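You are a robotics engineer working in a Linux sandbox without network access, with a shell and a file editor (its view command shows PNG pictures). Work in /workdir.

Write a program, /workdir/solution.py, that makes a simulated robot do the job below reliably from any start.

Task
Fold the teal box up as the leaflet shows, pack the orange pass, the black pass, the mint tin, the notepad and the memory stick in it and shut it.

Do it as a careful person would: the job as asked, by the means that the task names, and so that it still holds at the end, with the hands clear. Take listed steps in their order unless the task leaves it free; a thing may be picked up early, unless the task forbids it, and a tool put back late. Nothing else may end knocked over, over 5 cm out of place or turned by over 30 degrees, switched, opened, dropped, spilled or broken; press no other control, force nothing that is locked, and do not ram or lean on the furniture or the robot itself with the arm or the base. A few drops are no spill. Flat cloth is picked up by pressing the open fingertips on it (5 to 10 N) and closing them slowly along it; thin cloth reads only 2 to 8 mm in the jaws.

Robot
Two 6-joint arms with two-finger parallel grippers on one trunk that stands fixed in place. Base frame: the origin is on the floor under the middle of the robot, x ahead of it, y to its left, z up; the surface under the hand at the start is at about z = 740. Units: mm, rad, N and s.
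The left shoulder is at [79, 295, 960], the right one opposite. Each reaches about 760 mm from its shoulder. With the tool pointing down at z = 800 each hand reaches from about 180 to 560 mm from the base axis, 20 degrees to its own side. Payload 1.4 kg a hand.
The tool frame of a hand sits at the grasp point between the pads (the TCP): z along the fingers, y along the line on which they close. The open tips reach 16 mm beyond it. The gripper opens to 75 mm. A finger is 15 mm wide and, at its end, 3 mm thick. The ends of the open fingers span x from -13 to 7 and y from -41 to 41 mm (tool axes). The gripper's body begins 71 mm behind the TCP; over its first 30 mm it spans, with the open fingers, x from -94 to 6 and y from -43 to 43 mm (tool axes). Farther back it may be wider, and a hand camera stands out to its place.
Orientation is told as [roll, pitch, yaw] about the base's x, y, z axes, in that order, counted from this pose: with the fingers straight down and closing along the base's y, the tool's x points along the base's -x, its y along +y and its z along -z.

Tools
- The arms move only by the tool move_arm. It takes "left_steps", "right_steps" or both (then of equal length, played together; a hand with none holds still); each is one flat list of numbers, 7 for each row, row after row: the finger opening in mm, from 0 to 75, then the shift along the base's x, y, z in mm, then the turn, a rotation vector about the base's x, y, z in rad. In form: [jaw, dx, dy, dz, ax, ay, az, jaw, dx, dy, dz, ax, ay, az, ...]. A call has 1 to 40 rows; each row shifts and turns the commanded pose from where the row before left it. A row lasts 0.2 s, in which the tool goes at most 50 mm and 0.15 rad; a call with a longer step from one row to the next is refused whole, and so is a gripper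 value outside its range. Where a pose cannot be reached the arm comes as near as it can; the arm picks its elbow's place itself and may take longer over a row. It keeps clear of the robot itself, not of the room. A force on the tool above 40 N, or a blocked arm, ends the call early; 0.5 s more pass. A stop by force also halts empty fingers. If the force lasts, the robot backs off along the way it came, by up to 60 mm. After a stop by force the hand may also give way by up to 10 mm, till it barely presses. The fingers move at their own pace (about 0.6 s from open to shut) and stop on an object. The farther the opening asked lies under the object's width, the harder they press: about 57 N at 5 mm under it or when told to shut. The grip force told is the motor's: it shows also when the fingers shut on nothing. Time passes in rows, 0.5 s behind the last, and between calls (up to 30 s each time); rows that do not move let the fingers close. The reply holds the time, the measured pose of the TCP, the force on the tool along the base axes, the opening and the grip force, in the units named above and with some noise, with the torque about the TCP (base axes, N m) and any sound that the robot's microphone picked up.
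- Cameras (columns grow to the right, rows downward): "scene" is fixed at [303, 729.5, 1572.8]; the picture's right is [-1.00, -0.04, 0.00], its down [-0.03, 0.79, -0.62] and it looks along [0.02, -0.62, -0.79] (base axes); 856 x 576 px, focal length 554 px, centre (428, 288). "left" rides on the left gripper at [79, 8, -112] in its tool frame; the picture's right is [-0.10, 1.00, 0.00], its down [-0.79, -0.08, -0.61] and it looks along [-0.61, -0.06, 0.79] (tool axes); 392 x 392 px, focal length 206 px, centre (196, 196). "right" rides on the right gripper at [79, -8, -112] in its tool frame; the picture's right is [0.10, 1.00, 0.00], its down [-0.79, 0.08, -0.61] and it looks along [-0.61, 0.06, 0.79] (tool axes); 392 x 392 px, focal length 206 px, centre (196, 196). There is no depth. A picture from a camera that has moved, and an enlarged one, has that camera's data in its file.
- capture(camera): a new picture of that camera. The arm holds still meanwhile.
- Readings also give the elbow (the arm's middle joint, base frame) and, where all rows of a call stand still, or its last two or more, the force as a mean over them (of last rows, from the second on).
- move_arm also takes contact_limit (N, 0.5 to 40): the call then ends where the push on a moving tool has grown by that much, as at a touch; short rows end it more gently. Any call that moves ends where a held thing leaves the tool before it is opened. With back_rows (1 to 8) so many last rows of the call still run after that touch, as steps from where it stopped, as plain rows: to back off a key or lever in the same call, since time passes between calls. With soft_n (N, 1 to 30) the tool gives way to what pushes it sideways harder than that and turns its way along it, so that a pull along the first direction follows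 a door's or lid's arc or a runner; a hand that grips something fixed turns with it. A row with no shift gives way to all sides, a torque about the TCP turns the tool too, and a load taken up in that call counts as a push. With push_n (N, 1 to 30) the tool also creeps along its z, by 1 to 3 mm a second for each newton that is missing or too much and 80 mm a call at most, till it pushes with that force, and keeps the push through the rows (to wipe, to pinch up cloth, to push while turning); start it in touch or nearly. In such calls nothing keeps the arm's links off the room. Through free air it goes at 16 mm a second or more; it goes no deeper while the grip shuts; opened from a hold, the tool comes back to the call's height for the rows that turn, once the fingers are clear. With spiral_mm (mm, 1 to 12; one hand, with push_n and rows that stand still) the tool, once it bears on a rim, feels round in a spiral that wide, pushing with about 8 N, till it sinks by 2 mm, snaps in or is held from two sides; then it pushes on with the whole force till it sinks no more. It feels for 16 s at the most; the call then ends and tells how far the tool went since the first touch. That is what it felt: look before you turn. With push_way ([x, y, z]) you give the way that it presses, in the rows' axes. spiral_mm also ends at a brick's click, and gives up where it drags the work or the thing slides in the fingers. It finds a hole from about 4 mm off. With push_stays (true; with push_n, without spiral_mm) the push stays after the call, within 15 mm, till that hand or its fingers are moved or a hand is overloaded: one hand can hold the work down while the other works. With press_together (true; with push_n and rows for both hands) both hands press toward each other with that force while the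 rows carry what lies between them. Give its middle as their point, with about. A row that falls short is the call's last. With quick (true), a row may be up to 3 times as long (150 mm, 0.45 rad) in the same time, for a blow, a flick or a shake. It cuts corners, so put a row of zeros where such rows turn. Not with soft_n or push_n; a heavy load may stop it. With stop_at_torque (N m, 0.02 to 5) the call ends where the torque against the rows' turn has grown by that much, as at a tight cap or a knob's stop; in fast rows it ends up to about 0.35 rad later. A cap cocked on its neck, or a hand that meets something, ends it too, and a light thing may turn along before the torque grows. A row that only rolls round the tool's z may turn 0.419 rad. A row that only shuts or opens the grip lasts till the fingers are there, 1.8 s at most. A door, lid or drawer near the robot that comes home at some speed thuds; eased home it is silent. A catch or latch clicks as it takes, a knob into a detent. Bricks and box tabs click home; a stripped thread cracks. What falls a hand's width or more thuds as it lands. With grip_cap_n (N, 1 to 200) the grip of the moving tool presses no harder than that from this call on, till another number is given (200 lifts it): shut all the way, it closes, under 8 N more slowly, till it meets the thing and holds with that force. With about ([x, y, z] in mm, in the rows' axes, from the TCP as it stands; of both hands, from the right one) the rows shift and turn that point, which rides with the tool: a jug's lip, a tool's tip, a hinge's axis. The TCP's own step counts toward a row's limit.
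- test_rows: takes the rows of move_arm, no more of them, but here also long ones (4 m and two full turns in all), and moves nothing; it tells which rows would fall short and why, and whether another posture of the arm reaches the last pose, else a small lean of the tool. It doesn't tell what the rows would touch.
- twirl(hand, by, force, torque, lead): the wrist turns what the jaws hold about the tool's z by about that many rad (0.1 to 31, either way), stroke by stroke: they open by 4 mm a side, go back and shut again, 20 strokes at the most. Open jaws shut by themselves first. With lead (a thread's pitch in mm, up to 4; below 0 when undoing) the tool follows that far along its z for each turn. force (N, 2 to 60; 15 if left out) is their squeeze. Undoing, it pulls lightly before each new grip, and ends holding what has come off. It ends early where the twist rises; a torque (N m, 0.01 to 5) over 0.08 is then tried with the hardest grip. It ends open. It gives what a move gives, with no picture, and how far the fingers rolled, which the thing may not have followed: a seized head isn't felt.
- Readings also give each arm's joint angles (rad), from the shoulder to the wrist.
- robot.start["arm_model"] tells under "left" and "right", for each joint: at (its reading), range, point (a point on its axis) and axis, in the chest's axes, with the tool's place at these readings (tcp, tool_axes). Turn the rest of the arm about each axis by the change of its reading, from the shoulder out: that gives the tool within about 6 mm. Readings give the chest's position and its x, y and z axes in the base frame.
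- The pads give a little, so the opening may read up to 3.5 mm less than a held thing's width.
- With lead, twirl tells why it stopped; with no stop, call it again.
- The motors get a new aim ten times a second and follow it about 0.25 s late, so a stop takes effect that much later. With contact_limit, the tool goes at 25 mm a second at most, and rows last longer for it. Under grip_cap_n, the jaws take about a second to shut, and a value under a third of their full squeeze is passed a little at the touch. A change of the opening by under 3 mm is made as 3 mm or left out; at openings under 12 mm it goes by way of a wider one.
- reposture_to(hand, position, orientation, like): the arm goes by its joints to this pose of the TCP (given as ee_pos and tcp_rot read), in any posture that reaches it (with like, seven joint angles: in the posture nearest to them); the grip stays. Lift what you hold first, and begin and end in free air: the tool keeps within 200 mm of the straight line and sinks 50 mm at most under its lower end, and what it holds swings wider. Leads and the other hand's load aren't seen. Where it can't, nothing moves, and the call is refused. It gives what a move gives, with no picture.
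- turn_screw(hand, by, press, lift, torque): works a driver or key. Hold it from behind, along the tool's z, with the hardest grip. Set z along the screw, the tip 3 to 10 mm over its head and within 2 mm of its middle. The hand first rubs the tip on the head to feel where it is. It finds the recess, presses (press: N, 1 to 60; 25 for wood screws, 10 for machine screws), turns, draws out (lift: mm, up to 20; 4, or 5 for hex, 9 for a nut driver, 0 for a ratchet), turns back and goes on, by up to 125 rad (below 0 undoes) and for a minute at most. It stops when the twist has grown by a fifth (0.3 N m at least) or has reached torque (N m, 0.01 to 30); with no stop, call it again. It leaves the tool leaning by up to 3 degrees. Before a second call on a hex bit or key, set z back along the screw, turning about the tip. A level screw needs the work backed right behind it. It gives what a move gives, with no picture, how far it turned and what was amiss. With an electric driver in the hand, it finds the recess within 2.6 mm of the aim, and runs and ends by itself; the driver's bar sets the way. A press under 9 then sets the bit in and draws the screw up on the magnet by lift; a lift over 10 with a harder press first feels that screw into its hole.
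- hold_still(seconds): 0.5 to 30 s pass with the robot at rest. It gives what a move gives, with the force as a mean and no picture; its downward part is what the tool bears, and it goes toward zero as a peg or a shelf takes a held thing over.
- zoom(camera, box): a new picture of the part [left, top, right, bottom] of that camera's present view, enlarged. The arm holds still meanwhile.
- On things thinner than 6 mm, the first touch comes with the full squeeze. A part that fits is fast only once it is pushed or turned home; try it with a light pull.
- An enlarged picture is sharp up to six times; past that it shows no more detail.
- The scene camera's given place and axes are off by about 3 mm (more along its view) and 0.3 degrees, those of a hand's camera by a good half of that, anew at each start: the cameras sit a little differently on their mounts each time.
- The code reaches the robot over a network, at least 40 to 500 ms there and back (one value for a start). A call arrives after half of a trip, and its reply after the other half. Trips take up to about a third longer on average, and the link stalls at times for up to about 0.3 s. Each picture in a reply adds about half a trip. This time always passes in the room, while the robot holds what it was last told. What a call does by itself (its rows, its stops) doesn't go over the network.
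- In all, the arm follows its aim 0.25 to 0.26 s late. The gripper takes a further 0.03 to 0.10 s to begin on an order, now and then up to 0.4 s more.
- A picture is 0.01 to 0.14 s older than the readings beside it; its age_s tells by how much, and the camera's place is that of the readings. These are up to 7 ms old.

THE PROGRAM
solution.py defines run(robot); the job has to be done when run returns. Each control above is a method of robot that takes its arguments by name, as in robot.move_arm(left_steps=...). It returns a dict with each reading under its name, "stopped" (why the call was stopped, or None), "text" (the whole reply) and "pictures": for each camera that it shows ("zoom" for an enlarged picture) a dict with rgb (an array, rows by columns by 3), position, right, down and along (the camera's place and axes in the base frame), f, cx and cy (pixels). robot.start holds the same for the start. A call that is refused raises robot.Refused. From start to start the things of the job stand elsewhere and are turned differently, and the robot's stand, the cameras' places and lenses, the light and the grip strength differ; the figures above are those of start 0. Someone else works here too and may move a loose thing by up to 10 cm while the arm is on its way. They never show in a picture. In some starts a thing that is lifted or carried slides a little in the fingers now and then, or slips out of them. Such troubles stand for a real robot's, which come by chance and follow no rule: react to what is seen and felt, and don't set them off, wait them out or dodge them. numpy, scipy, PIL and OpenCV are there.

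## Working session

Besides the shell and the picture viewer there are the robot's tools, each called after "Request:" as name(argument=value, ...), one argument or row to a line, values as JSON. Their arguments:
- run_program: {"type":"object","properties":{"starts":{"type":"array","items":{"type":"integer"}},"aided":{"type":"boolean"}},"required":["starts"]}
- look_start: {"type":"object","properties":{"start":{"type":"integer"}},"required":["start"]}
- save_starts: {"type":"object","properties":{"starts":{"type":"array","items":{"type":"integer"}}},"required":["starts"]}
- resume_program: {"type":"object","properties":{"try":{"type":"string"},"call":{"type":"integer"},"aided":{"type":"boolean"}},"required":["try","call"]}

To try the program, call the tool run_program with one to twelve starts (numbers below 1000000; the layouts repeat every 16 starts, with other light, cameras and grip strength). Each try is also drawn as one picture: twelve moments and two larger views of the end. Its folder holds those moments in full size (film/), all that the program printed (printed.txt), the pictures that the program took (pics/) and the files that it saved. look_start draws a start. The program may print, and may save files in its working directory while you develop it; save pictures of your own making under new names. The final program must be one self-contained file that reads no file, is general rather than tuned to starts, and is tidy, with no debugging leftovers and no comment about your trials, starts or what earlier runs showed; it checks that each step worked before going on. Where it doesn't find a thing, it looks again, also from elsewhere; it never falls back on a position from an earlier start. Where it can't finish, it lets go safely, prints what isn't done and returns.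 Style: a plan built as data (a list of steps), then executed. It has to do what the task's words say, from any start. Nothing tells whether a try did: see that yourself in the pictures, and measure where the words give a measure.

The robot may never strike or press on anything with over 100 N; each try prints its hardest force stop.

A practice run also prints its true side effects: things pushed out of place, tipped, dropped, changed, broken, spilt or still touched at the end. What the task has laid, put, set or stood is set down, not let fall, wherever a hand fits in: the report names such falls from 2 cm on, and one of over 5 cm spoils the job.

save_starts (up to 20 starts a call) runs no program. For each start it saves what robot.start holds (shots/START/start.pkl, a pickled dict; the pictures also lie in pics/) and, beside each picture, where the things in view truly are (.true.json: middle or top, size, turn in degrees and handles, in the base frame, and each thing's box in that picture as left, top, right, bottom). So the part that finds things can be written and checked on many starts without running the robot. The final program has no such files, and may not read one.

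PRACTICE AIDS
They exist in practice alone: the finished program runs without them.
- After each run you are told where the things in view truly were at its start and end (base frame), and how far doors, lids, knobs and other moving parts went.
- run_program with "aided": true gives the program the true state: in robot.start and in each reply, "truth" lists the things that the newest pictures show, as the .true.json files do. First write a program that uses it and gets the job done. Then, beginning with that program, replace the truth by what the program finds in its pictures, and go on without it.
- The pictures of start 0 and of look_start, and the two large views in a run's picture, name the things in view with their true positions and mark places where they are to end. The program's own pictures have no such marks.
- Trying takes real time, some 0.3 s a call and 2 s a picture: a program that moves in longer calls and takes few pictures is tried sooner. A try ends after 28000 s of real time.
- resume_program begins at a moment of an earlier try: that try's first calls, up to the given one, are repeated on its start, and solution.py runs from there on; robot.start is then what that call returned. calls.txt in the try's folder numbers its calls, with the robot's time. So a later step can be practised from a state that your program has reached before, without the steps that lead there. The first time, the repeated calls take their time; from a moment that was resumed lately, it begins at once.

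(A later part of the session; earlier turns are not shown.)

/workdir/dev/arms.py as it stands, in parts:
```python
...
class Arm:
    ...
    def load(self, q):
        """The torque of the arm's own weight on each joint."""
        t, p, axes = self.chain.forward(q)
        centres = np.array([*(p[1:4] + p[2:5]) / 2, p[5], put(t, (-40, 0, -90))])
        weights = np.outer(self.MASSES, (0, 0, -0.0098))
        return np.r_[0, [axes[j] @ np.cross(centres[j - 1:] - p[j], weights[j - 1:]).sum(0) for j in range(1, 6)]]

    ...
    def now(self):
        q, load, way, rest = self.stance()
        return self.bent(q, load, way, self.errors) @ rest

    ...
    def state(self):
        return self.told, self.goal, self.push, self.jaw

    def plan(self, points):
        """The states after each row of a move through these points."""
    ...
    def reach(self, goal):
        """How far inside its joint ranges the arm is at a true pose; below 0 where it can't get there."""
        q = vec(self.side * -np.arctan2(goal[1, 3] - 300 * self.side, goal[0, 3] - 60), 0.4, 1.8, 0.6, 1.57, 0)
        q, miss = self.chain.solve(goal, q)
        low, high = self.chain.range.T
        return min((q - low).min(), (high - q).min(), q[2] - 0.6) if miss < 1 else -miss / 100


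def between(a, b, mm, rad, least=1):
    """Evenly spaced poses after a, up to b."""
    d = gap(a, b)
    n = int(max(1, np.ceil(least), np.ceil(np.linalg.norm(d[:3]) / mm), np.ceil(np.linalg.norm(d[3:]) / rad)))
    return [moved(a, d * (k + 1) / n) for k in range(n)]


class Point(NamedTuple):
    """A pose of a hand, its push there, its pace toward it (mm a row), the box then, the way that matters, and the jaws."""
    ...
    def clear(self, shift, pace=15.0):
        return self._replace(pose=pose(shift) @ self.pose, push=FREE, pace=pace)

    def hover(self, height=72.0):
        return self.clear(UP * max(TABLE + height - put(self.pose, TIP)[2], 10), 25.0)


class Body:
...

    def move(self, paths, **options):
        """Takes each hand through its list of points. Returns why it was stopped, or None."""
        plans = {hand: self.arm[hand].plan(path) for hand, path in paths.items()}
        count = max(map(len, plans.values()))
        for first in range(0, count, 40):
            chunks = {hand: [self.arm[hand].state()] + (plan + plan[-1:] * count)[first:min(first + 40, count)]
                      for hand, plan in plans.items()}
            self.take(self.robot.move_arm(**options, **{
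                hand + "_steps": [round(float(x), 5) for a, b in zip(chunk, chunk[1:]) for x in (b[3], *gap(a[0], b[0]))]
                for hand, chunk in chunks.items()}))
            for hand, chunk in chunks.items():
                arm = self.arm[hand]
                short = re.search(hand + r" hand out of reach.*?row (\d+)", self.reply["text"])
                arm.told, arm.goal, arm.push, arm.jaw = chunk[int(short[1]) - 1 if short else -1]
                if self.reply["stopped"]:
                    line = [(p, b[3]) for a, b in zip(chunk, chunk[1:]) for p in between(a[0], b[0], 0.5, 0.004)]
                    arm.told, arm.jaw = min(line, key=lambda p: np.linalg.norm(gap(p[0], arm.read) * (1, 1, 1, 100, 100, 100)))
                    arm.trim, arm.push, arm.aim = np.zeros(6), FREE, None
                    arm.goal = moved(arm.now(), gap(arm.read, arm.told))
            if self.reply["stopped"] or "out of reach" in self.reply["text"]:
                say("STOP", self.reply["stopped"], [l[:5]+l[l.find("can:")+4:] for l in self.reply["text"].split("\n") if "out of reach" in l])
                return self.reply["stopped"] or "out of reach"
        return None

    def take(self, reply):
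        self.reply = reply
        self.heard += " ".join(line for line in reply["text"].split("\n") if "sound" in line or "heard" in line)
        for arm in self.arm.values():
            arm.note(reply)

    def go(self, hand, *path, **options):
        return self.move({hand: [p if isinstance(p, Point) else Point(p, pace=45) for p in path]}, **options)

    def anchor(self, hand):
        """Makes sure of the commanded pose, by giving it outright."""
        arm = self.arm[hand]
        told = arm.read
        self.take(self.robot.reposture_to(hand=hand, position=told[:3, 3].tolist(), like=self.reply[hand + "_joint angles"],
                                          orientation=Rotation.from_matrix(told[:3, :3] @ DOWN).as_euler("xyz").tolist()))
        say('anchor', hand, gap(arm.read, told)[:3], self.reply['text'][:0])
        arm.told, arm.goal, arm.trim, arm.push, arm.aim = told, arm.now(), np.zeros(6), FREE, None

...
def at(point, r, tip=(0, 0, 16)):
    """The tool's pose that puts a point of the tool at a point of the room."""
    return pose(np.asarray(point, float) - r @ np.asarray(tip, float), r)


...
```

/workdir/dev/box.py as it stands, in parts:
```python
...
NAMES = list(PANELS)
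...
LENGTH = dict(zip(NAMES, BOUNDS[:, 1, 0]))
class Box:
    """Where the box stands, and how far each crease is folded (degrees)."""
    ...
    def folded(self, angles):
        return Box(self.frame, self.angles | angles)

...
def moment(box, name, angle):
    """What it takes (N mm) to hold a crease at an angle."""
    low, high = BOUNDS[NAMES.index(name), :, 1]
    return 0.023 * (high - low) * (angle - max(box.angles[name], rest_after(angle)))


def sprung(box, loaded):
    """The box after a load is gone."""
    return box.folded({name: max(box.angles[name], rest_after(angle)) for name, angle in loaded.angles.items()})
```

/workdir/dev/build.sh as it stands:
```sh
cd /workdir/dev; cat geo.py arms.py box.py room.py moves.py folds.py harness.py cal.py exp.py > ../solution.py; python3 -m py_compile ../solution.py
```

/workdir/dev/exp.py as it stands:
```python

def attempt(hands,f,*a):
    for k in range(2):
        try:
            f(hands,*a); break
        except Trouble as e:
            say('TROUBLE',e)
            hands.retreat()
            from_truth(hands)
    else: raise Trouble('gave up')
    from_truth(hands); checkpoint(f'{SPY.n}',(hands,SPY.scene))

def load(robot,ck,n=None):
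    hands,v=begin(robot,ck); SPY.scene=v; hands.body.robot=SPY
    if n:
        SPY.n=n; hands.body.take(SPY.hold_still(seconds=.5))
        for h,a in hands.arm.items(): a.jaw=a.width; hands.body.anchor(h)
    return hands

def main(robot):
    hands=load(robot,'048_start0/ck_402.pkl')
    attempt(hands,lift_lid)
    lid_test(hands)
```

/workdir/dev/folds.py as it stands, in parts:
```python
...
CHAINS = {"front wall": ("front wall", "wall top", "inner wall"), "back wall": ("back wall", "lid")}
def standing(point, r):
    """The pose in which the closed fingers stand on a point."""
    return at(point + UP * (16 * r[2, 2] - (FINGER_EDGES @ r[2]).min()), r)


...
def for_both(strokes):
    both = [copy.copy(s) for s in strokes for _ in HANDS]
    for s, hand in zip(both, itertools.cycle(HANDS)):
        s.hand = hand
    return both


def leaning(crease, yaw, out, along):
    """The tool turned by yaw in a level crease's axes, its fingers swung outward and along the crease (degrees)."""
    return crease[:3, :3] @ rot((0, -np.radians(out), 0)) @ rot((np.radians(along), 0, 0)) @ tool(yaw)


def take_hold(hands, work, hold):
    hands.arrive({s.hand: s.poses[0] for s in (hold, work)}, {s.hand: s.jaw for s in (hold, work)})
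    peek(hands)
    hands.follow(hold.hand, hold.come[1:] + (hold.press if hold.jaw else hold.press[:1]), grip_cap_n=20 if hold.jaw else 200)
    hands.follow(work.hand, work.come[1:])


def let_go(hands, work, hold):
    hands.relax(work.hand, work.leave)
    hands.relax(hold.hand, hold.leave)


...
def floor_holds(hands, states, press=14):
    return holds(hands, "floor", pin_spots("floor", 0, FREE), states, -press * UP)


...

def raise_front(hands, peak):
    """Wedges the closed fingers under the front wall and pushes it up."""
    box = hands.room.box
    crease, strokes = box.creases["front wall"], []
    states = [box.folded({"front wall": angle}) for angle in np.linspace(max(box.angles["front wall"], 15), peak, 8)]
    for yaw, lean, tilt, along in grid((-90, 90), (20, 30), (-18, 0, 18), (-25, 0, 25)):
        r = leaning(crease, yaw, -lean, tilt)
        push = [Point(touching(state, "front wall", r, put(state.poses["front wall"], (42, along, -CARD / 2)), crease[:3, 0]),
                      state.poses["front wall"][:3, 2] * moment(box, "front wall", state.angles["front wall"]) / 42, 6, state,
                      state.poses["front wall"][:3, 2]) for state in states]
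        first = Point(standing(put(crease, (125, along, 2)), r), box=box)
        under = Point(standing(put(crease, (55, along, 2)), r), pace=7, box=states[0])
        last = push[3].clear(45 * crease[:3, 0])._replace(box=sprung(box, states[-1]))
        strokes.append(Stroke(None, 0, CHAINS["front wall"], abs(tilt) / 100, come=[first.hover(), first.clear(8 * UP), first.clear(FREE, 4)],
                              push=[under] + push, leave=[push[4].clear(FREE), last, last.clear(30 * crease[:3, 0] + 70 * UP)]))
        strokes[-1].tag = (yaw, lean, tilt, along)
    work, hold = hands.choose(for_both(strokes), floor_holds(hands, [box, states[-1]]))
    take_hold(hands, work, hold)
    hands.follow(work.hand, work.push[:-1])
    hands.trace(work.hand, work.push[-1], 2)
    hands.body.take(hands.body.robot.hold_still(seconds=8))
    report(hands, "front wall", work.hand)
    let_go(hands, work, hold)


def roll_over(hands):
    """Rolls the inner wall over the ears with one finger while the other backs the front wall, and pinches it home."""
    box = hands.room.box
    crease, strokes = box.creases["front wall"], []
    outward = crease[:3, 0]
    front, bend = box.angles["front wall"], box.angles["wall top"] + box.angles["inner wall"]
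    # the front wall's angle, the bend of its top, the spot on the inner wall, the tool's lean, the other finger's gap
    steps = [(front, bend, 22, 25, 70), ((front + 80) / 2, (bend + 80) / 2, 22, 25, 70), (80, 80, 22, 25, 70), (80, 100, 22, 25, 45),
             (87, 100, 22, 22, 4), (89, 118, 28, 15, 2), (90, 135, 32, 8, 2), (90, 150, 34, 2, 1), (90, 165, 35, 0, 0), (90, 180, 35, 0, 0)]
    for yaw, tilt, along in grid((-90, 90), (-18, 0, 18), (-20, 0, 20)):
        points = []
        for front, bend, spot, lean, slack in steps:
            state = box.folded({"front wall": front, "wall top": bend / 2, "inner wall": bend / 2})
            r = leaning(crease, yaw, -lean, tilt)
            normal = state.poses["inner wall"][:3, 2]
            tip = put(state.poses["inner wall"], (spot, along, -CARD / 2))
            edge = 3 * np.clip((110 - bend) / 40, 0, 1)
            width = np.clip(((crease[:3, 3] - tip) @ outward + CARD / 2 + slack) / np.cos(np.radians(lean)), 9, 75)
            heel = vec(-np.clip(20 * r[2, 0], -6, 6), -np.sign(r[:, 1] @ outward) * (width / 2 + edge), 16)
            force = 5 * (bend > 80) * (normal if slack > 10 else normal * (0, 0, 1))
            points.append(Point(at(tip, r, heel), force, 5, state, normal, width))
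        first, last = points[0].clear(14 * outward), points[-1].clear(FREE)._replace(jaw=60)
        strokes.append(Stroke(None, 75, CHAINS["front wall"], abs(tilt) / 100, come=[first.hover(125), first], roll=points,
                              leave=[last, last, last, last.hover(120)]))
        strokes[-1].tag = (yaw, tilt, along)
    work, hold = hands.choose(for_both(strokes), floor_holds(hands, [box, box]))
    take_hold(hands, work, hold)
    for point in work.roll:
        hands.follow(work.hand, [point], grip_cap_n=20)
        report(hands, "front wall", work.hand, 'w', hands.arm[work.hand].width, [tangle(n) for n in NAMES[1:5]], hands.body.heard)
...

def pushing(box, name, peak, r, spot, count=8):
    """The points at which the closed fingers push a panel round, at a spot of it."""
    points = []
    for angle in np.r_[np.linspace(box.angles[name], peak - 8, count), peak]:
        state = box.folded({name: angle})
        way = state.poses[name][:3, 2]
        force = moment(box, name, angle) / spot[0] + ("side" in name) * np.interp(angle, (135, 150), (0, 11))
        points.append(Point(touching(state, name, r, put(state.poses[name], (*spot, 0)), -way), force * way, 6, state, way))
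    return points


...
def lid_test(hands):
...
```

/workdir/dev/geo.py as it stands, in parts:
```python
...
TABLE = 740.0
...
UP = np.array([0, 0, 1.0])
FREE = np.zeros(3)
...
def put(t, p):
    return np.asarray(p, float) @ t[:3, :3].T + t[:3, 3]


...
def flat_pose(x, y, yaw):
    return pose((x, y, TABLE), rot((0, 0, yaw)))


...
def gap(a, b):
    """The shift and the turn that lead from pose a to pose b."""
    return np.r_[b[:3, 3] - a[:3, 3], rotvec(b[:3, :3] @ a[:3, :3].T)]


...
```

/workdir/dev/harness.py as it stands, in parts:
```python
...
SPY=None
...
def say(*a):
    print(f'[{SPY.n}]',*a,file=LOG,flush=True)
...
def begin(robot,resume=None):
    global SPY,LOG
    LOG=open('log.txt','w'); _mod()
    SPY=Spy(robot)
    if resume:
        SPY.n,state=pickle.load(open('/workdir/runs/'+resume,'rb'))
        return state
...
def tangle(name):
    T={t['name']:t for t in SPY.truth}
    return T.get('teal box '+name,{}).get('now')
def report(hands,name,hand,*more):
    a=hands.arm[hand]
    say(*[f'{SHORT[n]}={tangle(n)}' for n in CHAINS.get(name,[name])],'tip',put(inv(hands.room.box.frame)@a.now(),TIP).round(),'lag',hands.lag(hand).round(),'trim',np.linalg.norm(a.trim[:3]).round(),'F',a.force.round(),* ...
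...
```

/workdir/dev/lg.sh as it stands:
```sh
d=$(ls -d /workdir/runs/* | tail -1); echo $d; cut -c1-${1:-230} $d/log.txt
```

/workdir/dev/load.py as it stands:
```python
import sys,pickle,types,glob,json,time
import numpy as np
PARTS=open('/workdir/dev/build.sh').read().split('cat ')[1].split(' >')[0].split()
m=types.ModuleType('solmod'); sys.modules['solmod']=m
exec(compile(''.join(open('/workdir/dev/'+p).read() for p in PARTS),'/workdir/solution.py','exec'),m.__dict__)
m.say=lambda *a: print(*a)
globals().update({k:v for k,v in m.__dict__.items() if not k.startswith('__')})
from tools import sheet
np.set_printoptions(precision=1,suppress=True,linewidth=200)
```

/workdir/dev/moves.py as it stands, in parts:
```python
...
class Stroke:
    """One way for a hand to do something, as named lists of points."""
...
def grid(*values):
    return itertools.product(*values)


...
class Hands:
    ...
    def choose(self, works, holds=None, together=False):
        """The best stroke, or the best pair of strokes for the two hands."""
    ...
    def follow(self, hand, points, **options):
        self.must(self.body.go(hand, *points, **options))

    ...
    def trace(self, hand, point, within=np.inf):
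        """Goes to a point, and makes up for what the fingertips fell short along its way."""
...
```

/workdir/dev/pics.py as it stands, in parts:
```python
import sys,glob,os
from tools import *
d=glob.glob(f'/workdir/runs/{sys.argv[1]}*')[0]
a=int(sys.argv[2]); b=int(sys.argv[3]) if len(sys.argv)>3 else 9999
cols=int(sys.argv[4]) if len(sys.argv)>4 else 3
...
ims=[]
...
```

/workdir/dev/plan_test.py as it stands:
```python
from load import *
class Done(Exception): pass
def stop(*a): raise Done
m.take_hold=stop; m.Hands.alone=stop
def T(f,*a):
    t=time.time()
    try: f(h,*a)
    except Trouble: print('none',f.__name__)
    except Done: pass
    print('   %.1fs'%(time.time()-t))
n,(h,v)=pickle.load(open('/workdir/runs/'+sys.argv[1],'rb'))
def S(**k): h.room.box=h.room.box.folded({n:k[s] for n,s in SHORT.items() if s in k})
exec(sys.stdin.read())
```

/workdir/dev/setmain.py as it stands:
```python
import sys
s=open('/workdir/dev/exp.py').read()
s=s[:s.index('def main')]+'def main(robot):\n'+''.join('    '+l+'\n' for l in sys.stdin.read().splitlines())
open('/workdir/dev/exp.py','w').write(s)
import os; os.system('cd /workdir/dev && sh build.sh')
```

```bash
sh /workdir/dev/lg.sh 200; cd /workdir/dev; python pics.py 052 450 9999 4 zoom
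```

```text
/workdir/runs/052_start0
[402] choose 0.46 left [-90  30   0   0] 1.00 right [90  0  0] 0.46
[410] box [376.0, -118.0, 741.0] y-2 t0 Ls91 Rs91 Rf90 F90 T82 I98 Lid-1 Lw87 Fl86 lag [ 3.  6. -3.] F [ 3.  6. -2.]
[412] box [376.0, -118.0, 741.0] y-2 t0 Ls91 Rs91 Rf90 F90 T82 I98 Lid-1 Lw87 Fl86 lag [ 3.  5. -3.] F [ 2.  7. -1.]
[414] box [376.0, -118.0, 741.0] y-2 t0 Ls91 Rs91 Rf90 F90 T82 I98 Lid3 Lw87 Fl86 lag [ 4.  6. -2.] F [ 1.  5. -1.]
[416] box [376.0, -118.0, 742.0] y-2 t0 Ls91 Rs91 Rf90 F90 T82 I98 Lid8 Lw87 Fl86 lag [4. 4. 1.] F [-4.  3.  1.]
[418] box [376.0, -118.0, 741.0] y-2 t0 Ls90 Rs91 Rf90 F90 T82 I98 Lid12 Lw87 Fl86 lag [4. 1. 4.] F [-0.  5. -1.]
[420] box [376.0, -118.0, 741.0] y-2 t0 Ls90 Rs91 F90 T82 I98 Lid18 Lw87 Rw85 Fl86 lag [ 4. -5.  6.] F [ 3.  4. -0.]
[422] box [376.0, -118.0, 741.0] y-2 t0 Ls90 Rs91 Lf90 F90 T82 I98 Lid56 Lw87 Fl86 lag [  3. -13.  -6.] F [-1.  5.  5.]
[424] box [376.0, -118.0, 741.0] y-2 t0 Ls90 Rs91 Lf90 F90 T82 I98 Lid77 Lw87 Fl86 lag [ 4. -2. -6.] F [-4.  5.  2.]
[426] box [376.0, -118.0, 742.0] y-2 t0 Ls90 Rs91 Lf90 F90 T82 I98 Lid90 Lw87 Fl86 lag [ 4.  0. -1.] F [-2.  2.  1.]
[428] box [378.0, -130.0, 741.0] y-2 t0 Ls90 Rs91 Lf90 F90 T82 I98 Lid92 Lw87 Fl87 lag [ -1. -46. -14.] F [-6. 19.  8.]
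[433] TRUTH box [379.0, -129.0, 741.0] y-2 t0 Ls90 Rs91 Lf90 Lb83 F90 T82 I98 Lid41 Fl87
[433] CHECKPOINT 433
[433] choose 0.65 left [-90  30   0 -20] 1.00 right [ 90   0 -25] 0.65
[441] box [379.0, -126.0, 741.0] y-2 t0 Ls90 Lf90 Rf90 F90 T82 I99 Lid41 Rw84 Fl87 lag [1. 2. 1.] F [-2.  1. -0.] 
[443] box [379.0, -126.0, 741.0] y-1 t0 Ls90 Lf90 F90 T82 I99 Lid74 Lw87 Rw84 Fl87 lag [ 1.  1. -2.] F [-6.  3. -1.] 
[445] box [379.0, -126.0, 741.0] y-1 t0 Ls90 Rs91 Lf90 Rf90 Lb82 Rb84 F90 T82 I99 lag [0. 1. 1.] F [-4.  3. -2.] 
[449] TRUTH box [379.0, -126.0, 741.0] y-1 t0 Rs91 Lf90 Rf90 Lb82 Rb84 F90 T82 I98 B2
[449] CHECKPOINT 449
[452] box [379.0, -126.0, 741.0] y-1 t0 Ls90 Rs91 Lf90 Rf90 Lb82 Rb84 F90 T82 I98 lag [ 1. -0.  2.] F [-2.  2. -0.] 
[455] box [379.0, -126.0, 741.0] y-1 t0 Ls90 Rs91 Lf90 Rf90 Lb82 Rb84 F90 T82 I98 lag [0. 0. 3.] F [-9.  9. -2.] 
[458] box [379.0, -126.0, 741.0] y-1 t0 Ls90 Rs91 Rf90 Lb82 Rb84 F90 T82 I98 B2 lag [-1. -1.  3.] F [ 6. -5. -0.] 
[461] box [379.0, -126.0, 741.0] y-1 t0 Ls90 Rs91 Rf90 Lb82 Rb84 F90 T82 I98 B2 lag [ 1. -1.  4.] F [-4.  4.  0.] 
[464] box [379.0, -126.0, 741.0] y-1 t0 Ls90 Rs91 Rf90 Lb82 Rb84 F90 T82 I98 B2 lag [ 1. -2.  4.] F [-5.  5.  0.] 
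[467] box [379.0, -126.0, 741.0] y-1 t0 Ls90 Rs91 Rf90 Lb82 Rb84 F90 T82 I98 B2 lag [ 1. -2.  3.] F [ 6. -6. -0.] 
[470] box [379.0, -126.0, 741.0] y-1 t0 Ls90 Rs91 Lb82 Rb84 F90 T82 I98 B2 Lid43 lag [ 1. -3.  7.] F [-5.  4. -0.] 
[473] box [379.0, -126.0, 741.0] y-1 t0 Ls90 Rs91 Lb82 Rb84 F90 T82 I98 B2 Lid43 lag [ 6. -9. 21.] F [-5.  6.  1.] 
[476] box [379.0, -126.0, 741.0] y-1 t0 Ls90 Rs91 Lb82 Rb84 F90 T82 I98 B2 Lid43 lag [ 10. -24.  46.] F [-9. 10.  1.] 
9
```

```bash
cd /workdir/dev
python - <<'E'
s=open('arms.py').read()
old=s[s.index('    def move(self, paths'):s.index('    def take(self')]
new='''    def move(self, paths, **options):
        """Takes each hand through its list of points. Returns why it was stopped, or None."""
        plans = {hand: self.arm[hand].plan(path) for hand, path in paths.items()}
        while any(plans.values()):
            count = min(max(map(len, plans.values())), 40)
            chunks = {hand: ([self.arm[hand].state()] + plan)[:count + 1] for hand, plan in plans.items()}
            chunks = {hand: (chunk + chunk[-1:] * count)[:count + 1] for hand, chunk in chunks.items()}
            before = {hand: [arm.state()] * (count + 1) for hand, arm in self.arm.items()}
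            self.take(self.robot.move_arm(**options, **{
                hand + "_steps": [round(float(x), 5) for a, b in zip(chunk, chunk[1:]) for x in (b[3], *gap(a[0], b[0]))]
                for hand, chunk in chunks.items()}))
            stopped, text = self.reply["stopped"], self.reply["text"]
            row = re.search(r"row (\\d+)", stopped or "")
            row = int(row[1]) if row else count
            for hand, chunk in (before | chunks).items():
                short = re.search(hand + r" hand out of reach.*?row (\\d+)", text)
                arm = self.arm[hand]
                arm.told, arm.goal, arm.push, arm.jaw = chunk[min(int(short[1]) - 1 if short else row, row, count)]
            if stopped and "left the tool" in stopped:
                say("LEFT", row, count)
                for hand, arm in self.arm.items():
                    wanted = arm.state()
                    self.anchor(hand, keep=True)
                    plans[hand] = [(step, *wanted[1:]) for step in between(arm.told, wanted[0], 10, 0.1)] + plans.get(hand, [])[row:]
            elif stopped or "out of reach" in text:
                say("STOP", stopped, [l[:5]+l[l.find("can:")+4:] for l in text.split("\\n") if "out of reach" in l])
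                for arm in self.arm.values() if stopped else ():
                    arm.told, arm.goal, arm.trim, arm.push, arm.aim = arm.read, arm.now(), np.zeros(6), FREE, None
                return stopped or "out of reach"
            else:
                plans = {hand: plan[count:] for hand, plan in plans.items()}
        return None

'''
s=s.replace(old,new)
s=s.replace('''                    self.anchor(hand, keep=True)
''','''                    arm.told = arm.read
''')
open('arms.py','w').write(s)
E
python - <<'E'
import pickle,glob
import numpy as np
for f in ['044_start0','043_start0','047_start0']:
    L=pickle.load(open(f'/workdir/runs/{f}/calls.pkl','rb'))
    for k,(n,name,kw,r) in enumerate(L):
        if r['stopped']:
            for m in (k-1,k,k+1):
                if m<len(L):
                    n,name,kw,r=L[m]
                    print(f,n,name,[ (h,np.array(v).reshape(-1,7)[:,1:4].sum(0).round(1),len(v)//7) for h,v in kw.items() if 'steps' in h],r['left_ee_pos'],r['left_contact_force'],r['right_ee_pos'],r['right_contact_force'],(r['stopped'] or '')[:60])
E
```

```text
044_start0 346 move_arm [('right_steps', array([ 1. ,  0.1, -2.3]), 2)] [346.5, -28.7, 759.0] [0.1, 1.2, 15.4] [375.4, -182.8, 790.6] [-5.2, -3.6, 6.5] 
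044_start0 347 move_arm [('right_steps', array([ 0.4, -2.5, -2.2]), 2)] [347.8, -31.2, 761.7] [1.3, 1.0, 1.8] [375.2, -186.7, 788.4] [-0.8, -0.4, -0.7] stopped in row 2 (right hand): the held thing left the tool;
044_start0 348 move_arm [('right_steps', array([ 2.8, -1.6, 93.2]), 5)] [354.3, -45.5, 773.8] [0.6, 1.1, 3.2] [379.1, -183.7, 869.1] [1.8, 0.7, -4.3] Traceback (most recent call last):
  File "<stdin>", line 10, in <module>
KeyError: 'left_ee_pos'
```

```bash
cd /workdir/dev; python - <<'E'
s=open('arms.py').read()
s=s.replace('''                    wanted = arm.state()
                    arm.told = arm.read
''','''                    wanted = arm.state()
                    self.anchor(hand)
''')
s=s.replace('''        say('anchor', hand, gap(arm.read, told)[:3], self.reply['text'][:0])
        arm.told, arm.goal, arm.trim, arm.push, arm.aim = told, arm.now(), np.zeros(6), FREE, None''','''        arm.told, arm.goal, arm.push, arm.aim = told, arm.now(), FREE, None''')
open('arms.py','w').write(s)
s=open('folds.py').read()
s=s.replace("(90, 135, 32, 8, 2), (90, 150, 34, 2, 1), (90, 165, 35, 0, 0), (90, 180, 35, 0, 0)]","(90, 135, 33, 8, 2), (90, 148, 40, 2, 1), (90, 153, 46, 0, 0)]")
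old=s[s.index("        first, last = points[0].clear(14 * outward)"):s.index("def pushing")]
new='''        home = Point(at(put(crease, (-3.4, along, 10)), r, (0, 0, 16)), pace=3, box=state.folded({"wall top": 90, "inner wall": 90}), jaw=6.5)
        first, last = points[0].clear(14 * outward), home._replace(jaw=30)
        strokes.append(Stroke(None, 75, CHAINS["front wall"], abs(tilt) / 100, come=[first.hover(125), first], roll=points, pinch=[home],
                              leave=[last] * 4 + [last.hover(90)]))
        strokes[-1].tag = (yaw, tilt, along)
    work, hold = hands.choose(for_both(strokes), floor_holds(hands, [box, box]))
    take_hold(hands, work, hold)
    def rep(): report(hands, "front wall", work.hand, 'w', hands.arm[work.hand].width, [tangle(n) for n in NAMES[1:5]], hands.body.heard)
    for point in work.roll:
        hands.follow(work.hand, [point], grip_cap_n=20); rep()
    hands.body.heard = ""
    hands.follow(work.hand, work.pinch * 6, grip_cap_n=36); rep()
    for press in (12, 20, 26, 31):
        hands.follow(work.hand, [work.pinch[0]._replace(push=-press * UP, pace=8)] * 2); rep()
        if hands.body.heard.count("click") > 1:
            break
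    hands.follow(work.hand, [work.pinch[0]._replace(pace=8)])
    let_go(hands, work, hold)
    hands.room.box = work.pinch[0].box


'''
s=s.replace(old,new)
open('folds.py','w').write(s)
E
python setmain.py <<E
hands=load(robot,'043_start0/ck_208.pkl')
attempt(hands,slide,flat_pose(425,-100,np.radians(0)))
attempt(hands,push,'left front ear',142,10)
attempt(hands,push,'left back ear',156,10)
attempt(hands,slide,flat_pose(325,-110,np.radians(0)))
attempt(hands,push,'right front ear',142,10)
attempt(hands,push,'right back ear',156,10)
attempt(hands,slide,flat_pose(385,-100,np.radians(0)))
attempt(hands,fold,'wall top',110,25)
attempt(hands,raise_front,100)
attempt(hands,roll_over)
attempt(hands,lift_lid)
lid_test(hands)
E
python plan_test.py 044_start0/ck_231.pkl <<E
T(push,'left back ear',156)
h.room.box=Box(flat_pose(340,-105,0),h.room.box.angles)
T(push,'right back ear',156)
E
python plan_test.py 044_start0/ck_332.pkl <<E
T(roll_over)
E
```

```text
choose 0.06 left [ 45  18 270] 0.22 right [-90 -16  70] 0.54
   1.6s
choose 0.38 left [ 45  18 270] 0.65 right [ 90  32 -50] 1.00
   1.0s
choose 0.54 right [ 90   0 -20] 0.82 left [-26.  62. -90.  34. -70.] 0.85
   5.7s
```

Request:
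resume_program(
  try="runs/043_start0",
  call=208,
  aided=true,
)

```text
start 0: the program ran to its end; ended at 1020 s after 166 calls; force stops 0; side effects: none; picture: runs/053_start0/film.png
truly, at the start (base frame, mm): teal box middle [365.0, -128.0, 741.0], turned -2.0 degrees; orange pass middle [271.0, -389.0, 748.0], turned -129.0 degrees; teal box inside top [365.0, -126.0, 743.0], turned -2.0 degrees; black pass middle [449.0, -418.0, 748.0], turned 164.0 degrees; mint tin middle [298.0, 353.0, 749.0], turned -4.0 degrees; notepad middle [403.0, 476.0, 749.0], turned -64.0 degrees; memory stick middle [384.0, 349.0, 749.0], turned 103.0 degrees; teal box lid flap middle [379.0, 212.0, 741.0], turned to 0.0 degrees (shut 90.0, open 0.0); teal box lid middle [374.0, 104.0, 741.0], turned to 0.0 degrees (shut 90.0, open 0.0); teal box right lid wing middle [497.0, 102.0, 741.0], turned to 0.0 degrees (shut 90.0, open 0.0); teal box left lid wing middle [252.0, 112.0, 741.0], turned to 0.0 degrees (shut 90.0, open 0.0); teal box left side middle [232.0, -122.0, 741.0], turned to 0.0 degrees (shut 90.0, open 0.0); teal box left back ear middle [237.0, -5.0, 741.0], turned to 0.0 degrees (shut 90.0, open 0.0); teal box back wall middle [370.0, -9.0, 741.0], turned to -0.0 degrees (shut 90.0, open 0.0); teal box left front ear middle [227.0, -239.0, 741.0], turned to -0.0 degrees (shut 90.0, open 0.0); teal box right back ear middle [502.0, -16.0, 741.0], turned to 0.0 degrees (shut 90.0, open 0.0)
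truly, at the end (base frame, mm): teal box middle [383.0, -92.0, 742.0], turned 1.0 degrees; orange pass middle [271.0, -389.0, 748.0], turned -129.0 degrees; teal box inside top [383.0, -91.0, 743.0], turned 1.0 degrees; black pass middle [449.0, -418.0, 748.0], turned 164.0 degrees; mint tin middle [298.0, 353.0, 749.0], turned -4.0 degrees; notepad middle [403.0, 476.0, 749.0], turned -64.0 degrees; memory stick middle [384.0, 349.0, 749.0], turned 103.0 degrees; teal box inner wall middle [387.0, -245.0, 778.0], turned to 33.0 degrees (shut 90.0, open 0.0); teal box left front ear middle [306.0, -185.0, 770.0], turned to 84.5 degrees (shut 90.0, open 0.0); teal box right back ear middle [461.0, -2.0, 771.0], turned to 89.3 degrees (shut 90.0, open 0.0); teal box front wall middle [386.0, -211.0, 744.0], turned to 6.2 degrees (shut 90.0, open 0.0); teal box wall top middle [387.0, -239.0, 750.0], turned to 42.5 degrees (shut 90.0, open 0.0); teal box right front ear middle [465.0, -181.0, 771.0], turned to 84.4 degrees (shut 90.0, open 0.0); teal box left back ear middle [301.0, -7.0, 770.0], turned to 90.7 degrees (shut 90.0, open 0.0); teal box right side middle [492.0, -90.0, 768.0], turned to 84.6 degrees (shut 90.0, open 0.0); teal box back wall middle [380.0, 26.0, 742.0], turned to -0.0 degrees (shut 90.0, open 0.0)
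truly, parts that move: teal box lid flap turns from 90 (shut) to 0 (open) degrees: 0 at the start, 0 to 86.7 on the way, 86.5 at the end; teal box lid turns from 90 (shut) to 0 (open) degrees: 0 at the start, 0 to 0 on the way, 0 at the end; teal box right lid wing turns from 90 (shut) to 0 (open) degrees: 0 at the start, 0 to 84.8 on the way, 84.7 at the end; teal box left lid wing turns from 90 (shut) to 0 (open) degrees: 0 at the start, 0 to 87 on the way, 86.9 at the end; teal box left side turns from 90 (shut) to 0 (open) degrees: 0 at the start, 0 to 94.8 on the way, 85 at the end; teal box left back ear turns from 90 (shut) to 0 (open) degrees: 0 at the start, -40.2 to 153.1 on the way, 90.7 at the end; teal box back wall turns from 90 (shut) to 0 (open) degrees: -0 at the start, -0 to -0 on the way, -0 at the end; teal box left front ear turns from 90 (shut) to 0 (open) degrees: -0 at the start, -40.2 to 142.2 on the way, 84.5 at the end
EXC
```

```bash
sh /workdir/dev/lg.sh 160 | grep -v 'CHECKP\|rock\|grip\|choose'
```

```text
/workdir/runs/053_start0
[216] TRUTH box [418.0, -99.0, 742.0] y-3 t0 Ls95 Lf-40 Rb-26 F0 T0 B-0 Lid0 Rw85 Fl87
[225] Lf=142.2 tip [-82. -63.  36.] lag [3. 2. 1.] trim 3.0 F [-2. -1.  0.]
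[226] Lf=142.2 tip [-82. -63.  36.] lag [3. 2. 1.] trim 3.0 F [-0. -0.  1.] 85.1 2.2
[231] TRUTH box [415.0, -100.0, 742.0] y-2 t0 Ls85 Lf85 Rf-22 Lb-40 F-0 T0 I-0 B0 Lw87
[240] Lb=153.1 tip [-87.  57.  35.] lag [ 2. -2.  1.] trim 3.0 F [0. 2. 1.]
[241] Lb=153.0 tip [-87.  57.  35.] lag [ 2. -2.  1.] trim 3.0 F [0. 1. 1.] 84.9 2.5
[246] TRUTH box [411.0, -100.0, 742.0] y-3 t0 Ls85 Lf82 Lb91 F0 T0 I-0 B-0 Lid0 Lw87
[254] TRUTH box [343.0, -105.0, 742.0] y0 t0 Ls85 Lf82 F0 T0 B-0 Lid0 Lw87 Rw85 Fl87
[263] Rf=142.4 tip [ 81. -61.  38.] lag [-1.  0. -2.] trim 2.0 F [-1. -1.  1.]
[264] Rf=142.2 tip [ 80. -61.  38.] lag [-1.  0. -1.] trim 2.0 F [-2. -2.  1.] 84.3 2.5
[269] TRUTH box [339.0, -105.0, 742.0] y0 t0 Rs84 Lf82 Rf85 Rb-26 F0 T-0 I-0 B0 Rw85
[280] Rb=150.4 tip [83. 63. 38.] lag [-2. -6. -2.] trim 5.0 F [-4.  5.  2.]
[281] Rb=150.3 tip [83. 63. 38.] lag [-2. -6. -2.] trim 5.0 F [-4.  4.  2.] 84.4 2.5
[286] TRUTH box [335.0, -106.0, 742.0] y0 t0 Rs85 Rf84 Lb91 Rb90 F0 T-0 B0 Lid-0 Rw85
[294] TRUTH box [380.0, -98.0, 742.0] y0 t0 Ls85 Lf82 Rf84 Rb90 F0 B-0 Lid0 Rw85 Fl86
[299] pry 16.4 20.4 w 57.2 G 9.2 a 31.0 in [  5. -15.   6.] F [ 4. -4. 20.] 380.0, -104.  y0 
[300] rest 5.8
[306] pry 16.7 38.8 w 52.2 G 7.5 a 31.0 in [  6. -14.   6.] F [-1. -6. 20.] 380.0, -109.  y0 
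[307] rest 17.3
[311] shut 20.1 65.4 w 14.8 G 1.9 a -1.0 in [ -1. -14.   4.] F [ 0. -4. 23.] 381.0, -114.  y0 
[312] pry 65.5 56.5 w 8.6 G 5.0 a 32.0 in [  3. -14.   7.] F [-1. -5. 19.] 381.0, -114.  y0 
[313] rest 63.099999999999994
[317] TRUTH box [381.0, -114.0, 742.0] y0 t0 Ls85 Rs85 Lf82 Rf84 Lb91 Rb89 F-0 T31 I32
[326] F=5.6 T=33.2 I=32.6 tip [ 20. -71.  49.] lag [  5. -16.  -5.] trim 0.0 F [ 0. -1.  0.]
[331] TRUTH box [383.0, -107.0, 742.0] y2 t0 Ls85 Rs85 Lf85 Lb91 Rb89 F4 T25 I24 B0
[338] F=2.6 T=23.4 I=28.5 tip [ -22. -168.   24.] lag [ 2. -4. -2.] trim 0.0 F [-3.  1.  1.] w 7.9 [None, 84.6, 84.6, 84.5] 
[339] F=8.4 T=31.3 I=29.6 tip [ -21. -147.   56.] lag [ 1. -1. -0.] trim 0.0 F [-2.  0. -2.] w 38.2 [None, 84.6, 84.6, 84.5] 
[340] F=6.9 T=41.8 I=39.4 tip [ -21. -117.   53.] lag [ 1.  4. -1.] trim 0.0 F [ 5. -3. -1.] w 74.9 [None, 84.6, 84.6, 84.5] 
[341] F=3.4 T=38.7 I=37.0 tip [ -22. -119.   35.] lag [ 2. 12. 11.] trim 0.0 F [-1. -1.  2.] w 72.0 [None, 84.6, 84.6, 84.5] 
[342] F=16.0 T=59.9 I=47.5 tip [ -22. -113.   40.] lag [ 1. 30. 12.] trim 0.0 F [ 5. -6. -1.] w 48.6 [None, 84.6, 84.6, 84.5] 
[343] F=15.8 T=68.4 I=52.3 tip [ -22. -115.   34.] lag [ 1. 37.  8.] trim 0.0 F [-2. -8.  3.] w 36.7 [None, 84.6, 84.6, 84.5] 
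[344] F=14.2 T=69.7 I=52.7 tip [ -23. -117.   30.] lag [ 1. 39.  3.] trim 0.0 F [-4. -8.  5.] w 34.6 [None, 84.6, 84.6, 84.5] 
[345] F=11.2 T=75.8 I=53.1 tip [ -22. -117.   24.] lag [ 1. 39. -1.] trim 0.0 F [ -6. -10.   5.] w 32.0 [None, 84.6, 84.6, 84.5] 
[346] F=8.0 T=85.5 I=53.5 tip [ -22. -117.   21.] lag [ 1. 39. -4.] trim 0.0 F [ 1. -8.  5.] w 29.9 [None, 84.6, 84.6, 84.5] 
[347] LEFT 7 9
[350] F=-0.0 T=63.4 I=43.0 tip [ -23. -125.   20.] lag [ 2. 37. -8.] trim 0.0 F [-0. -7.  6.] w 6.5 [None, 84.6, 84.5, 84.4] 
[351] F=-0.0 T=61.0 I=40.0 tip [ -25. -130.   10.] lag [ 3. 42.  2.] trim 0.0 F [ 2. -8.  9.] w 6.5 [None, 84.6, 84.5, 84.4] 
[352] F=-0.0 T=61.1 I=39.4 tip [ -25. -131.    6.] lag [ 4. 43.  6.] trim 0.0 F [ 1. -7. 19.] w 6.5 [None, 84.6, 84.5, 84.4] 
[353] F=-0.1 T=61.5 I=39.4 tip [ -26. -132.    7.] lag [ 4. 44.  5.] trim 0.0 F [-1. -7. 23.] w 6.5 [None, 84.6, 84.5, 84.4] 
[354] F=-0.1 T=61.5 I=39.4 tip [ -26. -132.    7.] lag [ 5. 44.  4.] trim 0.0 F [ 1. -8. 28.] w 6.5 [None, 84.6, 84.5, 84.4] 
[360] TRUTH box [383.0, -92.0, 742.0] y1 t0 Rs85 Lf84 Rf84 Lb91 Rb89 F6 T42 I33 B-0
[360] TROUBLE no room for the hands
[367] TRUTH box [383.0, -92.0, 742.0] y1 t0 Rs85 Lf84 Rf84 Lb91 Rb89 F6 T42 I33 B-0
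[367] TROUBLE no room for the hands
[374] TRUTH box [383.0, -92.0, 742.0] y1 t0 Rs85 Lf84 Rf84 Lb91 Rb89 F6 T42 I33 B-0
    attempt(hands,lift_lid)
    ~~~~~~~^^^^^^^^^^^^^^^^
  File "solution.py", line 1334, in attempt
    else: raise Trouble('gave up')
          ^^^^^^^^^^^^^^^^^^^^^^^^
solmod.Trouble: gave up
```

```bash
cd /workdir/dev
python - <<'E'
s=open('folds.py').read()
old=s[s.index("def raise_front"):s.index("def roll_over")]
new='''def carrying(state, name, corner, r, along, thrust):
    """The point at which a fingertip, leaning on the crease of a corner, carries a panel by friction."""
    plate = state.poses[name]
    spot = put(state.poses[corner], (0, along, 0)) + 4 * plate[:3, 0] - 2.5 * UP
    spot[2] = max(spot[2], TABLE + 0.5)
    return Point(standing(spot, r), plate[:3, 2] * moment(state.folded({name: 0}), name, state.angles[name]) / LENGTH[name]
                 - thrust * plate[:3, 0], 7, state)


def raise_front(hands, peak):
    """Leans a fingertip on the front wall's top, carries it up, and pushes it upright."""
    box = hands.room.box
    crease, strokes = box.creases["front wall"], []
    start = max(box.angles["front wall"], 0)
    for yaw, tilt, along in grid((-90, 90), (-18, 0, 18), (-25, 0, 25)):
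        r = leaning(crease, yaw, -30, tilt)
        lift = [carrying(box.folded({"front wall": angle}), "front wall", "inner wall", r, along, 9) for angle in np.r_[start, np.arange(start, 45, 10)]]
        push = pushing(box.folded({"front wall": 55}), "front wall", peak, r, (42, along), 4)
        first, last = lift[0].clear(32 * crease[:3, 0]), push[0].clear(28 * crease[:3, 0])._replace(box=sprung(box, push[-1].box))
        strokes.append(Stroke(None, 0, CHAINS["front wall"], abs(tilt) / 100, come=[first.hover(), first.clear(8 * UP), first.clear(FREE, 3)],
                              push=lift + push, leave=[push[1].clear(FREE), last, last.clear(30 * crease[:3, 0] + 70 * UP)]))
        strokes[-1].tag = (yaw, tilt, along)
    work, hold = hands.choose(for_both(strokes), floor_holds(hands, [box, push[-1].box]))
    take_hold(hands, work, hold)
    for p in work.push[:-1]:
        hands.follow(work.hand, [p]); report(hands, "front wall", work.hand)
    hands.trace(work.hand, work.push[-1], 2)
    hands.body.take(hands.body.robot.hold_still(seconds=8))
    report(hands, "front wall", work.hand)
    let_go(hands, work, hold)


'''
s=s.replace(old,new)
open('folds.py','w').write(s)
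E
python setmain.py <<E
hands=load(robot,'053_start0/ck_317.pkl')
attempt(hands,raise_front,94)
assert hands.room.box.angles['front wall']>35
attempt(hands,roll_over)
assert hands.room.box.angles['inner wall']>80
attempt(hands,lift_lid)
lid_test(hands)
E
python plan_test.py 053_start0/ck_317.pkl <<E
T(raise_front,94)
E
```

```text
choose 0.92 right [ 90   0 -25] 1.00 left [-26.  62. -45.  18. -70.] 1.00
   5.0s
```

Request:
resume_program(
  try="runs/053_start0",
  call=317,
  aided=true,
)

```text
start 0: the program ran to its end; ended at 1013 s after 50 calls; force stops 0; side effects: none; picture: runs/054_start0/film.png
truly, at the start (base frame, mm): teal box middle [365.0, -128.0, 741.0], turned -2.0 degrees; orange pass middle [271.0, -389.0, 748.0], turned -129.0 degrees; teal box inside top [365.0, -126.0, 743.0], turned -2.0 degrees; black pass middle [449.0, -418.0, 748.0], turned 164.0 degrees; mint tin middle [298.0, 353.0, 749.0], turned -4.0 degrees; notepad middle [403.0, 476.0, 749.0], turned -64.0 degrees; memory stick middle [384.0, 349.0, 749.0], turned 103.0 degrees; teal box lid flap middle [379.0, 212.0, 741.0], turned to 0.0 degrees (shut 90.0, open 0.0); teal box lid middle [374.0, 104.0, 741.0], turned to 0.0 degrees (shut 90.0, open 0.0); teal box right lid wing middle [497.0, 102.0, 741.0], turned to 0.0 degrees (shut 90.0, open 0.0); teal box left lid wing middle [252.0, 112.0, 741.0], turned to 0.0 degrees (shut 90.0, open 0.0); teal box left side middle [232.0, -122.0, 741.0], turned to 0.0 degrees (shut 90.0, open 0.0); teal box left back ear middle [237.0, -5.0, 741.0], turned to 0.0 degrees (shut 90.0, open 0.0); teal box back wall middle [370.0, -9.0, 741.0], turned to -0.0 degrees (shut 90.0, open 0.0); teal box left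 front ear middle [227.0, -239.0, 741.0], turned to -0.0 degrees (shut 90.0, open 0.0); teal box right back ear middle [502.0, -16.0, 741.0], turned to 0.0 degrees (shut 90.0, open 0.0)
truly, at the end (base frame, mm): teal box middle [384.0, -96.0, 742.0], turned 1.0 degrees; orange pass middle [271.0, -389.0, 748.0], turned -129.0 degrees; teal box inside top [384.0, -95.0, 743.0], turned 1.0 degrees; black pass middle [449.0, -418.0, 748.0], turned 164.0 degrees; mint tin middle [298.0, 353.0, 749.0], turned -4.0 degrees; notepad middle [403.0, 476.0, 749.0], turned -64.0 degrees; memory stick middle [384.0, 349.0, 749.0], turned 103.0 degrees; teal box inner wall middle [385.0, -197.0, 801.0], turned to 65.0 degrees (shut 90.0, open 0.0); teal box wall top middle [386.0, -221.0, 787.0], turned to 39.2 degrees (shut 90.0, open 0.0); teal box right back ear middle [460.0, -7.0, 769.0], turned to 89.1 degrees (shut 90.0, open 0.0); teal box front wall middle [386.0, -205.0, 762.0], turned to 51.5 degrees (shut 90.0, open 0.0); teal box left front ear middle [308.0, -188.0, 769.0], turned to 86.4 degrees (shut 90.0, open 0.0); teal box back wall middle [382.0, 22.0, 741.0], turned to -0.0 degrees (shut 90.0, open 0.0); teal box left back ear middle [305.0, -10.0, 769.0], turned to 90.6 degrees (shut 90.0, open 0.0); teal box right side middle [491.0, -95.0, 768.0], turned to 88.7 degrees (shut 90.0, open 0.0); teal box right front ear middle [463.0, -185.0, 769.0], turned to 86.3 degrees (shut 90.0, open 0.0)
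truly, parts that move: teal box lid flap turns from 90 (shut) to 0 (open) degrees: 0 at the start, 0 to 86.7 on the way, 86.5 at the end; teal box lid turns from 90 (shut) to 0 (open) degrees: 0 at the start, 0 to 0 on the way, 0 at the end; teal box right lid wing turns from 90 (shut) to 0 (open) degrees: 0 at the start, 0 to 84.8 on the way, 84.7 at the end; teal box left lid wing turns from 90 (shut) to 0 (open) degrees: 0 at the start, 0 to 87 on the way, 86.9 at the end; teal box left side turns from 90 (shut) to 0 (open) degrees: 0 at the start, 0 to 94.8 on the way, 85 at the end; teal box left back ear turns from 90 (shut) to 0 (open) degrees: 0 at the start, -40.2 to 153.1 on the way, 90.6 at the end; teal box back wall turns from 90 (shut) to 0 (open) degrees: -0 at the start, -0 to 1.4 on the way, -0 at the end; teal box left front ear turns from 90 (shut) to 0 (open) degrees: -0 at the start, -40.2 to 142.2 on the way, 86.4 at the end
EXC
```

```bash
sh /workdir/dev/lg.sh 160 | grep -v 'choose'
```

```text
/workdir/runs/054_start0
[324] F=3.1 T=36.3 I=35.1 tip [ -28. -149.    6.] lag [ 3. -5. -2.] trim 0.0 F [-0. -7.  1.]
[325] F=3.1 T=36.3 I=35.1 tip [ -28. -149.    6.] lag [ 3. -5. -2.] trim 0.0 F [ 1. -8. -0.]
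[326] F=10.4 T=36.3 I=34.4 tip [ -28. -147.   14.] lag [ 3. -6.  1.] trim 0.0 F [-0. -6. -2.]
[327] F=13.8 T=36.3 I=34.3 tip [ -28. -146.   21.] lag [ 3. -4.  5.] trim 0.0 F [ 0. -5. -4.]
[328] F=17.7 T=36.3 I=34.3 tip [ -28. -144.   28.] lag [ 3. -1.  7.] trim 0.0 F [ 0. -6. -3.]
[329] F=26.8 T=36.3 I=34.3 tip [ -29. -139.   35.] lag [4. 1. 9.] trim 0.0 F [ 0. -8. -0.]
[330] F=20.8 T=36.3 I=33.9 tip [ -27. -141.   25.] lag [ 2. 18.  8.] trim 0.0 F [ 0. -5.  1.]
[331] F=29.1 T=37.4 I=33.9 tip [ -27. -133.   32.] lag [ 2. 19.  6.] trim 0.0 F [ 1. -6. -2.]
[332] F=36.2 T=37.9 I=33.9 tip [ -25. -125.   38.] lag [ 0. 19.  4.] trim 0.0 F [ 2. -8. -0.]
[333] F=44.0 T=38.8 I=33.7 tip [ -24. -116.   44.] lag [-1. 17.  1.] trim 0.0 F [-2. -9.  1.]
[336] F=82.8 T=36.8 I=32.9 tip [-26. -80.  59.] lag [  1. -13. -14.] trim 8.0 F [-0. -4.  5.]
[341] TRUTH box [383.0, -95.0, 742.0] y1 t0 Ls85 Rs84 Lf85 Lb91 Rb89 F43 T31 I33 B-0
[341] CHECKPOINT 341
[348] F=42.8 T=30.9 I=32.7 tip [ -22. -149.   55.] lag [2. 1. 2.] trim 0.0 F [ 2. -1. -1.] w 38.9 [None, 84.5, 84.6, 84.5] 
[349] F=60.5 T=33.4 I=33.1 tip [ -21. -139.   57.] lag [ 1.  3. -1.] trim 0.0 F [ 2. -2. -1.] w 67.0 [None, 84.5, 85.1, 84.8] 
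[350] F=77.4 T=39.5 I=37.9 tip [ -21. -116.   53.] lag [ 1.  3. -1.] trim 0.0 F [-0. -2.  2.] w 74.9 [None, 84.5, 87.8, 87.7] 
[351] F=77.9 T=55.2 I=51.3 tip [ -23. -108.   44.] lag [3. 1. 1.] trim 0.0 F [ 0. -1.  6.] w 69.1 [None, 84.6, 87.9, 87.8] 
[352] F=86.5 T=51.9 I=49.6 tip [-22. -86.  50.] lag [2. 3. 2.] trim 0.0 F [ 1. -0.  0.] w 45.4 [None, 85.1, 89.1, 89.1] 
[353] F=90.7 T=58.4 I=55.8 tip [-22. -77.  43.] lag [ 2. -1. -0.] trim 0.0 F [-1. -1.  4.] w 36.4 [None, 85.5, 94.5, 94.6] 
[354] F=90.6 T=59.8 I=63.4 tip [-22. -76.  39.] lag [ 2. -2. -7.] trim 0.0 F [-3. -1.  6.] w 33.5 [None, 85.9, 94.2, 94.1] 
[355] F=90.5 T=68.7 I=71.2 tip [-21. -78.  31.] lag [ 1. -1. -8.] trim 0.0 F [-4. -3.  6.] w 31.0 [None, 87.3, 93.1, 93.1] 
[356] F=89.6 T=75.2 I=73.9 tip [-21. -78.  21.] lag [ 1.  0. -5.] trim 0.0 F [-1. -1.  5.] w 30.6 [None, 88.1, 91.0, 91.1] 
[357] F=90.0 T=69.1 I=111.0 tip [-20. -88.  17.] lag [ 0. -0. -6.] trim 0.0 F [-1. -0.  5.] w 8.6 [None, 88.7, 89.6, 89.6] 
[358] F=90.0 T=69.1 I=111.0 tip [-22. -88.  19.] lag [ 2. -0. -7.] trim 0.0 F [-1. -0. 16.] w 8.6 [None, 88.7, 89.6, 89.6] 
[359] F=90.0 T=69.1 I=111.0 tip [-22. -88.  20.] lag [ 2. -0. -9.] trim 0.0 F [-2. -0. 25.] w 8.6 [None, 88.7, 89.6, 89.6] 
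[360] F=90.0 T=69.1 I=110.9 tip [-26. -90.  18.] lag [ 6.  2. -6.] trim 0.0 F [-1. -0. 30.] w 8.6 [None, 88.7, 89.6, 89.6] 
[361] F=90.0 T=69.5 I=110.5 tip [-27. -89.  18.] lag [ 7.  1. -6.] trim 0.0 F [-2. -2. 35.] w 8.6 [None, 88.7, 89.6, 89.6] 
[367] TRUTH box [384.0, -96.0, 742.0] y1 t0 Rs89 Lf86 Rf86 Lb91 Rb89 F52 T39 I65 B-0
[367] CHECKPOINT 367
    main(robot)
    ~~~~^^^^^^^
  File "solution.py", line 1356, in main
    assert hands.room.box.angles['inner wall']>80
           ^^^^^^^^^^^^^^^^^^^^^^^^^^^^^^^^^^^^^^
AssertionError
```

```bash
cd /workdir/dev; python setmain.py <<E
begin(robot); SPY.n=357
def mv(what,rows,**k):
    r=SPY.move_arm(right_steps=[float(x) for row in rows for x in row],**k)
    say(what,r['right_grip_width'],r['right_grip_force'],r['right_ee_pos'],r['right_contact_force'],r['stopped'],[tangle(n) for n in ('front wall','wall top','inner wall')],[l for l in r['text'].split('\n') if 'heard' in l])
for cap in (20,14,10):
    mv(cap,[(6.5,0,0,0,0,0,0)]*4,grip_cap_n=cap)
for k in range(4):
    mv('down',[(6.5,0,0,-3,0,0,0)]*3)
mv('rock',[(6.5,0,0,0,0,a,0) for a in (.07,.07,-.07,-.07,-.07,-.07,.07,.07,0)])
for w in (10,13,16):
    mv('open',[(w,0,0,0,0,0,0)]*3)
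E
```

```text
(no output)
```

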